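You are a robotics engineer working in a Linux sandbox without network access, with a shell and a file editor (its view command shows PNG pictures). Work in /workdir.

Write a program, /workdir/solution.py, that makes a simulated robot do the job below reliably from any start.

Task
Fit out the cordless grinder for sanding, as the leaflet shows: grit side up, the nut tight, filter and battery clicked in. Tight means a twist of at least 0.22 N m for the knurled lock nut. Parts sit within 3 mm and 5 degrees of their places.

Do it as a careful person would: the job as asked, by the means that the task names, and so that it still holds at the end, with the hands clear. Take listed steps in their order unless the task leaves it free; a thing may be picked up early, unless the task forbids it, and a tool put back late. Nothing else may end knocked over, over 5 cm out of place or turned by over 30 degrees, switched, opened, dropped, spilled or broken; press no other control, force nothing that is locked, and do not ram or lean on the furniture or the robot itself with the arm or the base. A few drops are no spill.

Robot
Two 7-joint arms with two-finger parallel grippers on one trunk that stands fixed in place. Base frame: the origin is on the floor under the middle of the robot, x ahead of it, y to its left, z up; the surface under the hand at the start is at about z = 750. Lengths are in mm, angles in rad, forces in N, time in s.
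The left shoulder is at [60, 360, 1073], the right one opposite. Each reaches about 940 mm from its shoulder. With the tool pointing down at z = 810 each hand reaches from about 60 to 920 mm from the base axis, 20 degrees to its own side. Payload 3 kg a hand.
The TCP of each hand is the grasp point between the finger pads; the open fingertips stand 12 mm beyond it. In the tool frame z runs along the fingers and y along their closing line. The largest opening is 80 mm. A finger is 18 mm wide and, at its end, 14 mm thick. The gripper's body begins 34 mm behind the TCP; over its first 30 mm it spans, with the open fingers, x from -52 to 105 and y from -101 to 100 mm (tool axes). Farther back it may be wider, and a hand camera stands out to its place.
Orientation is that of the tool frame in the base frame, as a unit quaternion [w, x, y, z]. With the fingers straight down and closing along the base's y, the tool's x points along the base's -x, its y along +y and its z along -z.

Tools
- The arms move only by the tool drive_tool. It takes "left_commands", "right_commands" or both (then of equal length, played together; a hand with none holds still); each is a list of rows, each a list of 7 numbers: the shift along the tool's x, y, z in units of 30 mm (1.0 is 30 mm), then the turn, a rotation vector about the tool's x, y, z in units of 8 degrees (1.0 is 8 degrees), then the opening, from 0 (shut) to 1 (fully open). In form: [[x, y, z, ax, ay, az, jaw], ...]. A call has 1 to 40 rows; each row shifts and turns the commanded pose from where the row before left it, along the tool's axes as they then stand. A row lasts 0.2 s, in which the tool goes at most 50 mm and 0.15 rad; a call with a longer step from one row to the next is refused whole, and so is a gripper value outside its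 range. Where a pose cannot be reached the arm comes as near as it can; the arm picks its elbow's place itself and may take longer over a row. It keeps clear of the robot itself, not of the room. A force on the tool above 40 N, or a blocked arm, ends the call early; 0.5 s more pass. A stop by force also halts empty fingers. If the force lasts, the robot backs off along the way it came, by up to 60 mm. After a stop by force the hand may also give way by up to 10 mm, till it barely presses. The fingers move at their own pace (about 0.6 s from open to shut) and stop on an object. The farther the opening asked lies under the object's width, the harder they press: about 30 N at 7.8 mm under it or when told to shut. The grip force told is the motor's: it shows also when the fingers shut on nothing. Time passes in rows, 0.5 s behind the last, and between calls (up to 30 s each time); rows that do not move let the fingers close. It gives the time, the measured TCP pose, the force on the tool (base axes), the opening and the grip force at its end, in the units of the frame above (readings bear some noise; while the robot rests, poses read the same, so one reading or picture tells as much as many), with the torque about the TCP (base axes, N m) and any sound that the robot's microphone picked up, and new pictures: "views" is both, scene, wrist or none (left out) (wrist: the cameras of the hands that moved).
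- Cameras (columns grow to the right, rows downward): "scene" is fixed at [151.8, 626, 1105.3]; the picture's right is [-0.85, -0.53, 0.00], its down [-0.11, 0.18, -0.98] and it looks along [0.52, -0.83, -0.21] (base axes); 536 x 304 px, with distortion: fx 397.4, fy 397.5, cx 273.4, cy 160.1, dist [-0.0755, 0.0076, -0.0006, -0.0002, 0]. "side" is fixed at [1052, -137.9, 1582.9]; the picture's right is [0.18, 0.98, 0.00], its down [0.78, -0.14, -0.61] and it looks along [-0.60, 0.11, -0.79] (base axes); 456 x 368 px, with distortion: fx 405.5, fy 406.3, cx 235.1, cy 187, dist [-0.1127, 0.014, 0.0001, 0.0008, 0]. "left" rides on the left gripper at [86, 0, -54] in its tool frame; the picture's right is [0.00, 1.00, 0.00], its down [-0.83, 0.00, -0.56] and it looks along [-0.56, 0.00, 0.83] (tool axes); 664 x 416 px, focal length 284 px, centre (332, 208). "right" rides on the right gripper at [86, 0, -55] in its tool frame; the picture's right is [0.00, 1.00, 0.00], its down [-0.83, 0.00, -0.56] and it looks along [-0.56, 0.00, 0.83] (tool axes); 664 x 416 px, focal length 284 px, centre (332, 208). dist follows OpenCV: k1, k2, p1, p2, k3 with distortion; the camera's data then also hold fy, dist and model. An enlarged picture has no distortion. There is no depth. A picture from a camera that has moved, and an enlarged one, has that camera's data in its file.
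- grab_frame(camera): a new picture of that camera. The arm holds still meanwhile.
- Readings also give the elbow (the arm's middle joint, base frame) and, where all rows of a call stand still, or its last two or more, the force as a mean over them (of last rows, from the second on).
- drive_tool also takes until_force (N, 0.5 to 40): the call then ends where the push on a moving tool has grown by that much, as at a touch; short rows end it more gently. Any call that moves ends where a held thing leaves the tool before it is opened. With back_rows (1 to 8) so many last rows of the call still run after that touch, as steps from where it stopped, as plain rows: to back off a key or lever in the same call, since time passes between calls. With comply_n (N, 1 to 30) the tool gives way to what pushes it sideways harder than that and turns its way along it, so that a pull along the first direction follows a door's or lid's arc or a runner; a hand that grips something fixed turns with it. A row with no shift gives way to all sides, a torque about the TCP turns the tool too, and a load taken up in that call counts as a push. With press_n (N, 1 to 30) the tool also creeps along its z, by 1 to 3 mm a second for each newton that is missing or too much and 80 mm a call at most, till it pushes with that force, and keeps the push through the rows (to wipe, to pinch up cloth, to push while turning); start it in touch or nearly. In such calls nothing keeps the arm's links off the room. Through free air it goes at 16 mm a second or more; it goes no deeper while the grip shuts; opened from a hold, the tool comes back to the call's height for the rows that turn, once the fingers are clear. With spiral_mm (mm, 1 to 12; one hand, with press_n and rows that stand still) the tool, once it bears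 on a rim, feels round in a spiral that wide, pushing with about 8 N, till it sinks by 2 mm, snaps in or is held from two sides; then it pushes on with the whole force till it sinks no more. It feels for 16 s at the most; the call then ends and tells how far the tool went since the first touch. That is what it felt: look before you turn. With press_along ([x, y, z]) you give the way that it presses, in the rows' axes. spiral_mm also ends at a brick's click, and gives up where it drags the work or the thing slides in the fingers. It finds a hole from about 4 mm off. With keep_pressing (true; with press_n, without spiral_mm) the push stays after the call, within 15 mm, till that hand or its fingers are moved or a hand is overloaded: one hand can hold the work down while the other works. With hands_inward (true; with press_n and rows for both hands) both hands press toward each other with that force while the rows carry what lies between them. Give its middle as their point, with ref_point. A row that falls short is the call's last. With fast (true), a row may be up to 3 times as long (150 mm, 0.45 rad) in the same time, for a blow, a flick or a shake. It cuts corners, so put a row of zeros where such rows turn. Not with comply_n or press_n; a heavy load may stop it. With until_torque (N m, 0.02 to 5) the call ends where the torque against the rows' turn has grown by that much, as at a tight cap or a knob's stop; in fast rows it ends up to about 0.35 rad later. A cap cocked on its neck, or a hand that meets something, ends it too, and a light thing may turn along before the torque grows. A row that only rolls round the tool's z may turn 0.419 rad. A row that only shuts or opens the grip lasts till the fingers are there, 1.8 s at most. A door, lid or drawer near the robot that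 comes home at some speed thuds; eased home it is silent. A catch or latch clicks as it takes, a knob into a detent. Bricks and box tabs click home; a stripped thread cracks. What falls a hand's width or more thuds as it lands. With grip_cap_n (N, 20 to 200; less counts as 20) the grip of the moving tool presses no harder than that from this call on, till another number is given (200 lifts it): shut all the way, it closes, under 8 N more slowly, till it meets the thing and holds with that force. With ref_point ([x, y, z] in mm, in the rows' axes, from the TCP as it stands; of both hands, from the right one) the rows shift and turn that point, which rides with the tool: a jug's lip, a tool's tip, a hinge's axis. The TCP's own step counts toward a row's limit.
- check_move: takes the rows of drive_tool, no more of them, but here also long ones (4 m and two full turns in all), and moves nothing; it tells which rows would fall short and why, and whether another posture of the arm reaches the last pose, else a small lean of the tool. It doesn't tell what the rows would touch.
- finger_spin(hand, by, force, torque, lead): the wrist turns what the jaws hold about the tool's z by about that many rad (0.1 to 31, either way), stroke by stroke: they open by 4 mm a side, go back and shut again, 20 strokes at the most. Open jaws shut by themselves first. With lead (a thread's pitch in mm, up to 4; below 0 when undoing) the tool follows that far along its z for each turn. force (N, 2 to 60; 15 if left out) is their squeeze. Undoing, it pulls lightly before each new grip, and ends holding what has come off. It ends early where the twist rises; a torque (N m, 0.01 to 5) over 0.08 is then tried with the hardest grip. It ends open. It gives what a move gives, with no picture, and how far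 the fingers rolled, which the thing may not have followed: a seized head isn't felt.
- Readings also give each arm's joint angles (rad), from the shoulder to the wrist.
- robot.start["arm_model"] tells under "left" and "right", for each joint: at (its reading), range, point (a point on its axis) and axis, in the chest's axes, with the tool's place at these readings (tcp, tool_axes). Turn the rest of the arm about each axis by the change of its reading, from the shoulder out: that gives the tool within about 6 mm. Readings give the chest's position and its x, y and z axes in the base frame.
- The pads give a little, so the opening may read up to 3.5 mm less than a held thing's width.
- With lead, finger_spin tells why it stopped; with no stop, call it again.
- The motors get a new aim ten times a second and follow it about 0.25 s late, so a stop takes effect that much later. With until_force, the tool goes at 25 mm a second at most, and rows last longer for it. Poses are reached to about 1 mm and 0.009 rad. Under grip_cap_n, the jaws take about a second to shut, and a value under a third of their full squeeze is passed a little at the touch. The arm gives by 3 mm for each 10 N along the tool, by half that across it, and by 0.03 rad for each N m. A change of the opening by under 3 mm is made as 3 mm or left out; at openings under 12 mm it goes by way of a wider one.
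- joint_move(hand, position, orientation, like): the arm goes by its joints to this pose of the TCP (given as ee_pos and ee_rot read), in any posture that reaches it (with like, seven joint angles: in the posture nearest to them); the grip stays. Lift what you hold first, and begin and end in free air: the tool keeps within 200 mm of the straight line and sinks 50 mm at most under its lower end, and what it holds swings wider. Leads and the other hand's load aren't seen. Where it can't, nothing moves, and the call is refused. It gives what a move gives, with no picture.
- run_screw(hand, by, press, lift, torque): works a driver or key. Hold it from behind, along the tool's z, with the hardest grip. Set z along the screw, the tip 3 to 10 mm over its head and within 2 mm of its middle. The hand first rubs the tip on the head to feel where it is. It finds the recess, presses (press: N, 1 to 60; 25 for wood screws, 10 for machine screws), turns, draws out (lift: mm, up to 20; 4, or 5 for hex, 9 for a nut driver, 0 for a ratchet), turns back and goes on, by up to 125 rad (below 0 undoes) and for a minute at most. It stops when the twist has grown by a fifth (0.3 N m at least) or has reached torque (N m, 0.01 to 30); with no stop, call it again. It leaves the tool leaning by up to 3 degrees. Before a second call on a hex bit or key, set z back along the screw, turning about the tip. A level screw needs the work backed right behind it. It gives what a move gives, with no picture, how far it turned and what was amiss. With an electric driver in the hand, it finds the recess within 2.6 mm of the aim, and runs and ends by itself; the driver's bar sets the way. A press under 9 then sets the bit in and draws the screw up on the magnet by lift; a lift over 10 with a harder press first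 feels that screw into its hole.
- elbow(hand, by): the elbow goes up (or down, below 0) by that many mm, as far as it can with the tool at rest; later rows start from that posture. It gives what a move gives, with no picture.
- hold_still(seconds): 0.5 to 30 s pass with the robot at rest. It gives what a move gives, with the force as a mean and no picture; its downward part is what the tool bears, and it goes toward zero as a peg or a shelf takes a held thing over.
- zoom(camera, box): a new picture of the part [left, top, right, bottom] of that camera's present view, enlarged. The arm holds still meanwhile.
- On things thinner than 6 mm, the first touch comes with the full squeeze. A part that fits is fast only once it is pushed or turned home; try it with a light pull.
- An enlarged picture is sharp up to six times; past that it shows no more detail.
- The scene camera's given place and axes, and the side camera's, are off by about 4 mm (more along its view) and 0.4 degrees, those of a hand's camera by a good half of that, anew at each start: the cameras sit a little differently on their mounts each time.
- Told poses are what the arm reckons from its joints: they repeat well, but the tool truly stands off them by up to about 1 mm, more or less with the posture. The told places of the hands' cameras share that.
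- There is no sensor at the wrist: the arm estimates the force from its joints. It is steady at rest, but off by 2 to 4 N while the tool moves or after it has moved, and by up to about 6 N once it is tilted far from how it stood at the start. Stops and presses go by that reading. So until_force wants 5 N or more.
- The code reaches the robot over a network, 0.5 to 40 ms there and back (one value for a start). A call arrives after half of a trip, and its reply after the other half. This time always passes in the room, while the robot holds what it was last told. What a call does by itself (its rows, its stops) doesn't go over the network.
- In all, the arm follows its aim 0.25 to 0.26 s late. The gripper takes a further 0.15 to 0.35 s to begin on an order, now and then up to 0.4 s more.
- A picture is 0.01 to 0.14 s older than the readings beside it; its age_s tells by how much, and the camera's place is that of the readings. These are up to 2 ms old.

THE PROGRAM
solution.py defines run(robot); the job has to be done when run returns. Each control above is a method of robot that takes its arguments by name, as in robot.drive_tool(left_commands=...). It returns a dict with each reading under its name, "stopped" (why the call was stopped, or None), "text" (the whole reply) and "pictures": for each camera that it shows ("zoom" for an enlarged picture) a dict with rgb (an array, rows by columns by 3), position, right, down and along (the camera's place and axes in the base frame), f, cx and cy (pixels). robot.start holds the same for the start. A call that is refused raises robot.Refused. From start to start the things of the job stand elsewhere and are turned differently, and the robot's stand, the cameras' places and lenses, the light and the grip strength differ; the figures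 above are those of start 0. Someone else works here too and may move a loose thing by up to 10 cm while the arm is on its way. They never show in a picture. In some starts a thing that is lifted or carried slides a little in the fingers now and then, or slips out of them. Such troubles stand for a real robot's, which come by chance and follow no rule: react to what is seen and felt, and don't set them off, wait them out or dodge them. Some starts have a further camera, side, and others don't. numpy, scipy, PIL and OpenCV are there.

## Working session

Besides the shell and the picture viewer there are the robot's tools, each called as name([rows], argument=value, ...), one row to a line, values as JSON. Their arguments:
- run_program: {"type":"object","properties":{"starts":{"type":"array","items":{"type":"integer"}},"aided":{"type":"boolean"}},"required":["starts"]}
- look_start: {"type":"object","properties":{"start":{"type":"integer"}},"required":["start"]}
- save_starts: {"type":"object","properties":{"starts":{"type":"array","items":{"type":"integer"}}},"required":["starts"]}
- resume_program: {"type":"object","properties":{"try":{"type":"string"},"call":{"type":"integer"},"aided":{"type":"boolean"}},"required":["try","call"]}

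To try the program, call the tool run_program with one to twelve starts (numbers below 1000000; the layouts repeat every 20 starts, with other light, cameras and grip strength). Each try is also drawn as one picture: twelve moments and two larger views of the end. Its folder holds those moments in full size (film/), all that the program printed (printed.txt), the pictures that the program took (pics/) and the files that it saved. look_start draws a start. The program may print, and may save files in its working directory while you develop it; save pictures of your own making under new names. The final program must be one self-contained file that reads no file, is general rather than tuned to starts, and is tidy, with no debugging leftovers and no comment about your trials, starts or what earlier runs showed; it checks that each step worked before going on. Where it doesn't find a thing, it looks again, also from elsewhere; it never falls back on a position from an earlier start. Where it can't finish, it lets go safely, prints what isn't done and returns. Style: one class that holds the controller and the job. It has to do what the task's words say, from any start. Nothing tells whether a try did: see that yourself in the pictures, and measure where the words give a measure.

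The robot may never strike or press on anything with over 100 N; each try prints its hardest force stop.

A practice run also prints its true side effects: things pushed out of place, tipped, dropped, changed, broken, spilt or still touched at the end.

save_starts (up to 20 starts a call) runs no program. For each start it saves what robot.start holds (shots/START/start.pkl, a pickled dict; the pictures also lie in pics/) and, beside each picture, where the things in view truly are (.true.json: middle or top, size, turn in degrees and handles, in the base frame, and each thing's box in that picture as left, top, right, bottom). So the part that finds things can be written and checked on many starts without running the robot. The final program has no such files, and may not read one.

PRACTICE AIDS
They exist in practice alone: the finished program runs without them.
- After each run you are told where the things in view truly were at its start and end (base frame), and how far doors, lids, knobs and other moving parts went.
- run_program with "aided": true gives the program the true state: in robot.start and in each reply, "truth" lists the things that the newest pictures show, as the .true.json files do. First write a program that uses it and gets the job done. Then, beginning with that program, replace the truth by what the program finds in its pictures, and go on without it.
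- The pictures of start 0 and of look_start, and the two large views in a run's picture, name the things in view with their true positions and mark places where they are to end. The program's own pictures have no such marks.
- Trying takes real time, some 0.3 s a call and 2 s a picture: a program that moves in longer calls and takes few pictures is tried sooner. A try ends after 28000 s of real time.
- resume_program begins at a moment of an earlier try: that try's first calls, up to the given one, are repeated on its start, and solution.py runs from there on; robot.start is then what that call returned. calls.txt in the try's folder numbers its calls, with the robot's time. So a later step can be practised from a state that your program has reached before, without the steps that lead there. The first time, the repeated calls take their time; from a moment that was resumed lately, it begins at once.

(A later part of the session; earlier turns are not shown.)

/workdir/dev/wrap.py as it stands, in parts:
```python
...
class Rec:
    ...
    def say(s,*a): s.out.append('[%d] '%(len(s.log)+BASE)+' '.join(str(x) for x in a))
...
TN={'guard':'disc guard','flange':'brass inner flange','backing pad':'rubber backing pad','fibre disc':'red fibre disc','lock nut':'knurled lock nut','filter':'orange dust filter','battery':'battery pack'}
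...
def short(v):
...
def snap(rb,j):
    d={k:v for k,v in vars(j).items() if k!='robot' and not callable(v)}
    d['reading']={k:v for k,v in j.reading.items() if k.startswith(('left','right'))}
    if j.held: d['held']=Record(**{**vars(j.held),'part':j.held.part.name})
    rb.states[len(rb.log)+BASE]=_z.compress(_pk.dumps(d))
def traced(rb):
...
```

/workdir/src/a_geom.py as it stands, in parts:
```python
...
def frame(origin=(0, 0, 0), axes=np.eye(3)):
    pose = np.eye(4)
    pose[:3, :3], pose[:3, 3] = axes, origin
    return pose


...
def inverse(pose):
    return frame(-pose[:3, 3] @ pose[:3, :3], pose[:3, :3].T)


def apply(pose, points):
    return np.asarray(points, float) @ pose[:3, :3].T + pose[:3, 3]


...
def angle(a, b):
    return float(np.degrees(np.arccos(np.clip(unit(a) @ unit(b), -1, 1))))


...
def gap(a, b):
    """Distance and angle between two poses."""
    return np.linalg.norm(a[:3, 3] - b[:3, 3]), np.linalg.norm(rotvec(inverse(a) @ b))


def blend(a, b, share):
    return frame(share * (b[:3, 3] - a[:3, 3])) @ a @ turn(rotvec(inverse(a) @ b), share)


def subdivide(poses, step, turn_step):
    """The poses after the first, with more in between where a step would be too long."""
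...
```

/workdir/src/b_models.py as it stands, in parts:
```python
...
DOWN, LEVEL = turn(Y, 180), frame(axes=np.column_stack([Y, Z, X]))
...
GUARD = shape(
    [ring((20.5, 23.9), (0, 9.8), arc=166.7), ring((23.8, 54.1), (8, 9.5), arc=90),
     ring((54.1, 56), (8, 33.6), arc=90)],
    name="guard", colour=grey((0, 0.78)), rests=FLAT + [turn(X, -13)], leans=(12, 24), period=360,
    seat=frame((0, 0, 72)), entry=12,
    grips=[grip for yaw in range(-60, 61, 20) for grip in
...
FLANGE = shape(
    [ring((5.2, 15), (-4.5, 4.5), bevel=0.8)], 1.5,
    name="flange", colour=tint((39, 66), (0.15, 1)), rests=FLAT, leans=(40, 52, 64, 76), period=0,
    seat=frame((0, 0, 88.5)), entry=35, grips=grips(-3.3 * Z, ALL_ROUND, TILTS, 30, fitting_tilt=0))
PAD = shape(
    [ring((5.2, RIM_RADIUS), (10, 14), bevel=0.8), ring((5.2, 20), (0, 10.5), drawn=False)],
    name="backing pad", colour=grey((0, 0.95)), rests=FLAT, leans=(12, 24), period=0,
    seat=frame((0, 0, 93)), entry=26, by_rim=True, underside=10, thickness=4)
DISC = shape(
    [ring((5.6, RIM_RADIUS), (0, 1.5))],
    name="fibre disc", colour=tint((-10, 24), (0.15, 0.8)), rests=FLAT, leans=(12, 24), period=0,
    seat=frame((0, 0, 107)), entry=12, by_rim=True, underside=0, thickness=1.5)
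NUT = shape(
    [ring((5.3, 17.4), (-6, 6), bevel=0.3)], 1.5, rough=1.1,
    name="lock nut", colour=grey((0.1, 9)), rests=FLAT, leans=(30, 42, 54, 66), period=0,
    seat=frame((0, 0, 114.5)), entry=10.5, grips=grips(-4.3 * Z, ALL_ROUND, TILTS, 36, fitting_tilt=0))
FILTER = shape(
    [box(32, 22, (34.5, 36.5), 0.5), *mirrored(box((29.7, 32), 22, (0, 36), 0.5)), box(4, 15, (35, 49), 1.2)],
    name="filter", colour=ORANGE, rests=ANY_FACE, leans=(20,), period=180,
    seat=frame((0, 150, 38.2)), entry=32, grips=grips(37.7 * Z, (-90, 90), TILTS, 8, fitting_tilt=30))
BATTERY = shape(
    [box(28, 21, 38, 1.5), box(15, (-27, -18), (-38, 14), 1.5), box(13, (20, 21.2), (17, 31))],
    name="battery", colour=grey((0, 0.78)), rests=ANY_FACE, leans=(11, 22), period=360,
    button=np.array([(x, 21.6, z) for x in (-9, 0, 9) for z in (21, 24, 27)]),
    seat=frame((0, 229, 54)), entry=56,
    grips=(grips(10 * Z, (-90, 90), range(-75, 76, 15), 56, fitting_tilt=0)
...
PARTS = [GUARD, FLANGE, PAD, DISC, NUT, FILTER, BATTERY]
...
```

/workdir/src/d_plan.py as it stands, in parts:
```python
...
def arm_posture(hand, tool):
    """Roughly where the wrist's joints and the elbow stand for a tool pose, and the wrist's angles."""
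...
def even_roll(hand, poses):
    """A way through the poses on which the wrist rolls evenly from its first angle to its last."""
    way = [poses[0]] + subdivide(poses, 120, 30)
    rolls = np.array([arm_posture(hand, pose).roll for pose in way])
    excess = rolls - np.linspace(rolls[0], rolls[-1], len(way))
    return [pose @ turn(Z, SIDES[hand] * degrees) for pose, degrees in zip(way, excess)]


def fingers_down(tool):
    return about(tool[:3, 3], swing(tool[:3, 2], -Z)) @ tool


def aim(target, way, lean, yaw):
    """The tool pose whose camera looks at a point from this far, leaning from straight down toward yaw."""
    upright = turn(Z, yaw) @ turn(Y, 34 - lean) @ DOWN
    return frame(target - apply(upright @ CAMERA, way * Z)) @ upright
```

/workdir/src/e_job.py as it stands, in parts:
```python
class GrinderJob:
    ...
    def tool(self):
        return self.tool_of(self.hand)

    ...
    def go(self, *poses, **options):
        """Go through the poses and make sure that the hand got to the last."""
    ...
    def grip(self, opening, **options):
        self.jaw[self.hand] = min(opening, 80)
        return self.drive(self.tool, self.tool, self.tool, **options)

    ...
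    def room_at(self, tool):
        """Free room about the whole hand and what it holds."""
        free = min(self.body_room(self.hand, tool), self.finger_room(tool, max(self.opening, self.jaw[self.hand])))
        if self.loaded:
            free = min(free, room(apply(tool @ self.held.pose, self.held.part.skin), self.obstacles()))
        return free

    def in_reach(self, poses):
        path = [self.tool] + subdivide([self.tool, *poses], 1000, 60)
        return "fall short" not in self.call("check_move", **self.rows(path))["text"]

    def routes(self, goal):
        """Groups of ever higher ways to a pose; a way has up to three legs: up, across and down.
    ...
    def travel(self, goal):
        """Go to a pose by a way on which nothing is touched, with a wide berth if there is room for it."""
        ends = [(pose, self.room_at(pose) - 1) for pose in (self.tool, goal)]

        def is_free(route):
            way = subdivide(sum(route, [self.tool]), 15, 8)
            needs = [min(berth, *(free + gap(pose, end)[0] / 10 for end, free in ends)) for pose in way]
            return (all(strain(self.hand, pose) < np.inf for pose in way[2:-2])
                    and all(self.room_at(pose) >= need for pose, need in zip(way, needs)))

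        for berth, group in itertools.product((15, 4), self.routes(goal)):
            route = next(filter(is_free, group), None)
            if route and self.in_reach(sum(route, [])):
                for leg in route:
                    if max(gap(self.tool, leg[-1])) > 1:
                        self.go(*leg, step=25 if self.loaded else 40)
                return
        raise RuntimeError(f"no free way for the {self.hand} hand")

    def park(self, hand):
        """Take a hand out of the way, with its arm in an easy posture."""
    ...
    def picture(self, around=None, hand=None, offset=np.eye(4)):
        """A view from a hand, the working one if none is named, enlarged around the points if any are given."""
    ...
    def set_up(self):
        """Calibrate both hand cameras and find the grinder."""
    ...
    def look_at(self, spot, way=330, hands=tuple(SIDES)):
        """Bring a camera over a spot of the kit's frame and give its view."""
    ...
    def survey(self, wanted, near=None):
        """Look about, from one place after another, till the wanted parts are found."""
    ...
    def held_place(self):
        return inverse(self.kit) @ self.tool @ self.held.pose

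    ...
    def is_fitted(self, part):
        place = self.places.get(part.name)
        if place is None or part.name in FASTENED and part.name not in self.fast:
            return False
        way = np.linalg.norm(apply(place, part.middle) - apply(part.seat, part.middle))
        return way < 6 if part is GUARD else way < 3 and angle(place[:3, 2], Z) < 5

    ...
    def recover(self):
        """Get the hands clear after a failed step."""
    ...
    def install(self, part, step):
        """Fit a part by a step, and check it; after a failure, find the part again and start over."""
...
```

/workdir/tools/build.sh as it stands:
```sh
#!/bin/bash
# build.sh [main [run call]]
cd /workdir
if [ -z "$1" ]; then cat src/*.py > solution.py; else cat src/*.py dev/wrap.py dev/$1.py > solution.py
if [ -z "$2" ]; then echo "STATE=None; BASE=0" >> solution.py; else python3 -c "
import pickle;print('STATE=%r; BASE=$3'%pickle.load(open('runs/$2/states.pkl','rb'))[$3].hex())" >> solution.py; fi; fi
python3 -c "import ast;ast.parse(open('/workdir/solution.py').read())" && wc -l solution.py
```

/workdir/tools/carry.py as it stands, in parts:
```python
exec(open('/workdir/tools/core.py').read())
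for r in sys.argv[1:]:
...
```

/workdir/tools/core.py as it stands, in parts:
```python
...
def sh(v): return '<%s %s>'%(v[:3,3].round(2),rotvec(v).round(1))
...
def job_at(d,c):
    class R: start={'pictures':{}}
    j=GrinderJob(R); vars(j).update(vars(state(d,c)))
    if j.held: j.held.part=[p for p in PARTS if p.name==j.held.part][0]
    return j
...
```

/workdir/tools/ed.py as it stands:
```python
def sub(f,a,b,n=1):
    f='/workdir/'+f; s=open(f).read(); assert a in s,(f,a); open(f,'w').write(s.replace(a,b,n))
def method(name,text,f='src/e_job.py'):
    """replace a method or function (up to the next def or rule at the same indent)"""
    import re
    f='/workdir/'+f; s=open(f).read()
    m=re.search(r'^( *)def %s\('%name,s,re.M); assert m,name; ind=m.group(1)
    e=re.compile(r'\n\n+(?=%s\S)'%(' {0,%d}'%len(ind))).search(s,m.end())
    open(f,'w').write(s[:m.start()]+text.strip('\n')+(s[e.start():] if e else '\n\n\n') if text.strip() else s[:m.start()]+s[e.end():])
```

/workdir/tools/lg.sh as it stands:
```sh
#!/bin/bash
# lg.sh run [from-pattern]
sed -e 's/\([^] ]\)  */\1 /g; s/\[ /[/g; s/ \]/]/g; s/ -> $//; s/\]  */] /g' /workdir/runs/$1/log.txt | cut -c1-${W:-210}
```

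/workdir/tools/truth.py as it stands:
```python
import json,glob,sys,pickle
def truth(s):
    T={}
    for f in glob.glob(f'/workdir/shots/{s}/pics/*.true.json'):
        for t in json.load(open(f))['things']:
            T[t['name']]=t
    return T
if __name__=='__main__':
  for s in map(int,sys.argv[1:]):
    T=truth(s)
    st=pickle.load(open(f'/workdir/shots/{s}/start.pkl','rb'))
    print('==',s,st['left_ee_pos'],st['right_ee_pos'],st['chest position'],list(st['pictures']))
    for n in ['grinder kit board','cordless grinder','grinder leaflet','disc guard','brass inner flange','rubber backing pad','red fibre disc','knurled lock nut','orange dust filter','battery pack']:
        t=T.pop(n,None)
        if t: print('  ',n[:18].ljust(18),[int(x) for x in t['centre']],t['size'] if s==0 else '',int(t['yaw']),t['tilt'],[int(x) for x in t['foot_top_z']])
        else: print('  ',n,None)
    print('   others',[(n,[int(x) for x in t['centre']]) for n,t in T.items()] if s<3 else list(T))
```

```bash
cd /workdir && cat > /tmp/a.py <<'E'
exec(open('/workdir/tools/core.py').read())
j=job_at('runs/031_start5',59); j.hand='left'
goal=frame((400,390,1150))@DOWN
print(sh(j.tool),arm_posture('left',j.tool).roll,j.reading['left_joint angles'],j.room_at(j.tool))
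for gi,g in enumerate(j.routes(goal)):
    r=g[0]; way=subdivide(sum(r,[j.tool]),15,8)
    if gi<3: print([round(arm_posture('left',p).roll) for p in way],[round(arm_posture('left',p).span) for p in way],[round(j.room_at(p)) for p in way])
E
python3 /tmp/a.py;  W=200 tools/lg.sh 031_start10 | awk '/screw_on/{p=1} p' | grep -vE "sight_kit|CHECK" | sed -n 8,26p
```

```text
<[687.5 -31.  910.7] [168.6 -62.   -0.7]> -188.66415574332268 [0.188, 0.848, 0.525, 1.314, -0.428, 1.098, -3.082] 25.0
[-193, -197, -201, -205, -209, -213, -218, -222, 134, 130, 125, 121, 117, 112, 108, 104, 99, 95, 90, 86, 81, 77, 72, 67, 62, 58, 53, 48, 43, 38, 33, 28, 22, 17, 12, 6, 1, -5] [643, 631, 620, 608, 597, 586, 575, 564, 554, 543, 533, 523, 513, 504, 495, 486, 477, 468, 460, 452, 445, 438, 431, 424, 418, 412, 407, 402, 398, 394, 391, 388, 385, 383, 382, 381, 381, 381] [25, 25, 25, 25, 25, 25, 25, 25, 25, 25, 25, 25, 25, 25, 25, 25, 25, 25, 25, 25, 25, 25, 25, 25, 25, 25, 25, 25, 25, 25, 25, 25, 25, 25, 25, 25, 25, 25]
[-189, -189, -189, -189, -189, -189, -189, -189, -189, -189, -189, -189, -188, -188, -188, -188, -183, -178, -173, -168, -163, -158, -153, -148, -142, -137, -132, -127, -122, -117, -112, -107, -102, -97, -92, -86, -81, -76, -71, -66, -61, -56, -51, -46, -41, -36, -30, -25, -20, -15, -10, -5, -5] [655, 657, 659, 661, 664, 667, 670, 673, 677, 681, 686, 690, 695, 701, 706, 712, 700, 688, 677, 665, 654, 643, 631, 620, 609, 598, 587, 576, 566, 555, 545, 535, 525, 515, 506, 496, 487, 478, 469, 461, 452, 444, 437, 429, 422, 415, 408, 402, 396, 391, 385, 381, 381] [25, 25, 25, 25, 25, 25, 25, 25, 25, 25, 25, 25, 25, 25, 25, 25, 25, 25, 25, 25, 25, 25, 25, 25, 25, 25, 25, 25, 25, 25, 25, 25, 25, 25, 25, 25, 25, 25, 25, 25, 25, 25, 25, 25, 25, 25, 25, 25, 25, 25, 25, 25, 25]
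[-189, -189, -189, -189, -189, -189, -189, -189, -189, -189, -189, -189, -188, -188, -188, -188, -183, -178, -173, -168, -163, -158, -153, -148, -142, -137, -132, -127, -122, -117, -112, -107, -102, -97, -92, -86, -81, -76, -71, -66, -61, -56, -51, -46, -41, -36, -30, -25, -20, -15, -10, -5, -5] [655, 657, 659, 661, 664, 667, 670, 673, 677, 681, 686, 690, 695, 701, 706, 712, 700, 688, 677, 665, 654, 642, 631, 619, 608, 597, 586, 576, 565, 554, 544, 534, 524, 514, 504, 495, 486, 477, 468, 460, 452, 444, 436, 428, 421, 415, 408, 402, 396, 391, 385, 381, 381] [25, 25, 25, 25, 25, 25, 25, 25, 25, 25, 25, 25, 25, 25, 25, 25, 25, 25, 25, 25, 25, 25, 25, 25, 25, 25, 25, 25, 25, 25, 25, 25, 25, 25, 25, 25, 25, 25, 25, 25, 25, 25, 25, 25, 25, 25, 25, 25, 25, 25, 25, 25, 25]
[198] travel <[632.5 -247.2 824.3] [-74.8 -133.2 -20.2]> -> 2 calls j [0.2 0.6 -0.1 1.9 0.6 1. 0.7] e [304. -321. 1287.]
[201] sight lock nut <[-35.7 -97.4 6.3] [0. -0.2 1.3]> -> <[-35.2 -97. 6.3] [-0.4 -0.3 1.4]> m0.92 n123
[203] * right [-23.2 -116.8 55.6] F [-0.7 1.3 -1.4] o 49.8 
[204] * right {'until_force': 9} [-35. -98. 17.1] F [-0.5 0.6 -1.7] o 49.8 
[205] * right [-34.9 -98.1 17.2] F [-0.3 0.4 -1.9] o 34.4 
[206] * right {'until_force': 15} [-35.1 -98.1 42.3] F [-1.4 -0.6 -2.6] o 34.4 
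[206] sight_held -> in hand <[-4.4 -0.2 9.6] [76.2 131.4 20.9]> at <[-35.8 -97.4 31.8] [-0.9 -0.8 1.4]> m0.83
[207] set_down <[-60.1 -159.9 6.] [0. 0. 30.]> !! the lock nut slipped out of the fingers
[207] travel <[596.6 -290.7 809.3] [-39. -144.6 -10.8]> !! the lock nut slipped out of the fingers
[209] recover
[209] back_off
[210] * right [-58.4 -160.4 41.8] F [-1. 0.9 -2.7] o 22.3 
[211] survey [lock nut] [-58.32 -160.53 41.77] -> (10s)
[211] look_at [-58.32 -160.53 0.] -> view
[211] travel <[574.3 -290.9 1006.7] [-0. -161. -0.]> -> 2 calls j [0.2 0.2 -0.1 2. 0.1 1.3 0.1] e [194. -338. 1370.]
[214] * right [-80.7 -159.7 238.9] F [0. -2. -1.6] o 79.9 
[215] take_stock view [lock nut] -> (7s)
[215] sight filter <[105. -105.4 0.] [0.3 -0.1 -180.]> -> <[105.2 -105.3 -0.4] [0. 0.1 -179.9]> m0.96 n258
[216] search lock nut view -> <[-49.6 -130.9 6.2] [-0. -0. -1.9]> (6s)
```

```bash
cd /workdir && cat > /tmp/e.py <<'E'
exec(open('/workdir/tools/ed.py').read())
J='src/e_job.py'
method('routes','',J)
sub('src/d_plan.py','''def aim(''','''def routes(hand, start, goal):
    """Groups of ways between two poses; a way has up to three legs: up, across and down.

    On later ones the fingers point down in between, which keeps the wrist off its stops.  The last are drawn by lot.
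    """
    def route(between, rises):
        way = even_roll(hand, [frame(rise * Z) @ pose for pose, rise in zip([start, *between, goal], rises)])
        return [way[:1], way[1:], [goal]]

    half, dice = blend(start, goal, 0.5), np.random.default_rng(0)
    yield [[[goal]]]
    for back, between in itertools.product((0, 80), (
            [half], [fingers_down(half)], [fingers_down(start), fingers_down(goal)])):
        heights = np.array([start, *between, goal])[:, 2, 3]
        yield (route(frame(-back * X) @ between, heights.max() + extra - heights) for extra in (0, 25, 50, 80, 120, 180))
    for size in np.repeat([100, 150, 200, 250], 4):
        yield (route([frame(dice.uniform(-0.7, 0.7, 3) * (size, size, 0)) @ blend(half, fingers_down(half), share)],
                     dice.uniform(0, size, 3)) for share in np.linspace(0, 1, 15))


def aim(''')
sub(J,"self.routes(goal)):","routes(self.hand, self.tool, goal)):")
sub(J,'''        for berth, group in itertools.product((15, 4), routes(self.hand, self.tool, goal)):
            route = next(filter(is_free, group), None)
            if route and self.in_reach(sum(route, [])):
                for leg in route:
                    if max(gap(self.tool, leg[-1])) > 1:
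                        self.go(*leg, step=25 if self.loaded else 40)
                return
''','''        for berth in 15, 4:
            for group in routes(self.hand, self.tool, goal):
                route = next(filter(is_free, group), None)
                if route and self.in_reach(sum(route, [])):
                    for leg in route:
                        if max(gap(self.tool, leg[-1])) > 1:
                            self.go(*leg, step=25 if self.loaded else 40)
                    return
''')
sub(J,"return way < 6 if part is GUARD else way < 3 and angle(place[:3, 2], Z) < 5","return way < 6 and angle(place[:3, 2], Z) < (20 if part is GUARD else 5)")
E
python3 /tmp/e.py
cat >> dev/wrap.py <<'E'
LEN={'guard':450,'flange':300,'backing pad':520,'fibre disc':480,'lock nut':280,'filter':380,'battery':220}
def chaos(rb,j,odds,seed=0):
    """practice: let parts fall on the way"""
    rng=np.random.default_rng([seed,int(np.sum(rb.start['pictures']['scene']['rgb'])) if rb.start.get('pictures',{}).get('scene') else 0])
    left={n:rng.uniform(0,LEN[n]) for n in odds if rng.random()<odds[n]}; on=[0]; tr,dr=j.travel,j.drive
    def travel(g):
        on[0]=1
        try: tr(g)
        finally: on[0]=0
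    def drive(*poses,**k):
        n=j.held.part.name if j.loaded and on[0] else None
        if n in left:
            way=[j.tool]+subdivide([j.tool,*poses],20,7)
            for i in range(1,len(way)):
                left[n]-=gap(way[i-1],way[i])[0]
                if left[n]<0:
                    del left[n]; dr(*way[1:i+1],**k); rb.say('DROP',n,short(j.held_place()))
                    snap(rb,j); rb.drive_tool(**{j.hand+'_commands':[[0]*6+[1]]*8})
                    if n=='guard': return j.drive(frame(40*Z)@j.tool)
                    return j.grip(0)
        return dr(*poses,**k)
    j.travel,j.drive=travel,drive
    return left
E
cat > dev/m_drop.py <<'E'
def main(rb):
    j=traced(rb); j.set_up(); j.survey([BATTERY, GUARD, FLANGE, FILTER, NUT])
    for p,s in ((GUARD,j.fit_guard),(FLANGE,j.slide_on)): j.install(p,s); j.fitted.append(p.name)
    if int(np.sum(rb.start['pictures']['scene']['rgb']))%3==0: j.install(PAD,j.lay_on); j.fitted.append(PAD.name); j.park(j.hand)
    chaos(rb,j,{p.name:1 for p in PARTS})
    for p,s in ((PAD,j.lay_on),(DISC,j.lay_on),(FILTER,j.click_in)):
        if p.name in j.fitted: continue
        try: s(p); j.fitted.append(p.name); j.park(j.hand); continue
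        except RuntimeError as e: rb.say('ERR',e)
        near=apply(inverse(j.kit),j.tool[:3,3]); j.recover()
        for d in ((0,0,0),(0,0,0),(-40,90,0),(-40,-90,0)):
            j.look_at(np.minimum(near*(1,1,0)+d,(60,420,0)))
            c=np.array(rb.truth[TN[p.name]]['centre']); near=apply(inverse(j.kit),c); j.picture(c+55*np.r_[np.eye(3),-np.eye(3)])
        rb.say('LIES',p.name,near,rb.truth[TN[p.name]].get('tilt'))
        if p is PAD and np.linalg.norm(near-(110,45,36))<110: break
E
tools/build.sh m_drop; cat tools/t_find.py; ls runs | tr '\n' ' ' | cut -c1-900
```

```text
1662 solution.py
exec(open('/workdir/tools/core.py').read())
for s in map(int,sys.argv[1:]):
    P,cams,kit=run_setup(glob.glob(f'/workdir/runs/00[89]_start{s}')[0])
    W=[pview(q,cams) for q in P if not q.zoom][4:]; T=truth(s); o=''
    for part,i,n in((BATTERY,0,5),(GUARD,0,9),(NUT,2,30)):
        c=apply(inverse(kit),T[TN[part.name]]['centre']); t=time.time()
        F=[find_resting(part,kit,sp,[W[i]],fixed(kit),24) for sp in likely_spots(part,kit,W[i],fixed(kit),n)]
        d=np.array([np.linalg.norm(apply(inverse(kit)@f.pose,part.middle)-c) for f in F]); m=np.array([f.merit for f in F])
        k=np.argmax(m*(d>20)); o+=' | %s %.2f e%.0f / %.2f %s %.0fs'%(part.name[:4],(m*(d<20)).max(),d[np.argmax(m*(d<20))],m[k],apply(inverse(kit)@F[k].pose,part.middle)[:2].round(),time.time()-t)
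    print(s,o,flush=True)
002_start0 004_start13 005_start0 006_start13 007_start12 008_start0 008_start1 008_start2 008_start3 008_start4 008_start5 008_start6 008_start7 008_start8 008_start9 009_start10 009_start11 009_start12 009_start13 009_start14 009_start15 009_start16 009_start17 009_start18 009_start19 010_start0 010_start14 011_start13 012_start13 013_start13 014_start13 015_start13 016_start13 017_start13 018_start13 019_start13 020_start13 021_start13 022_start13 023_start13 024_start13 025_start13 026_start13 027_start0 027_start1 027_start2 027_start3 028_start2 029_start2 030_start2 031_start1 031_start10 031_start3 031_start4 031_start5 031_start6 031_start7 031_start9 
```

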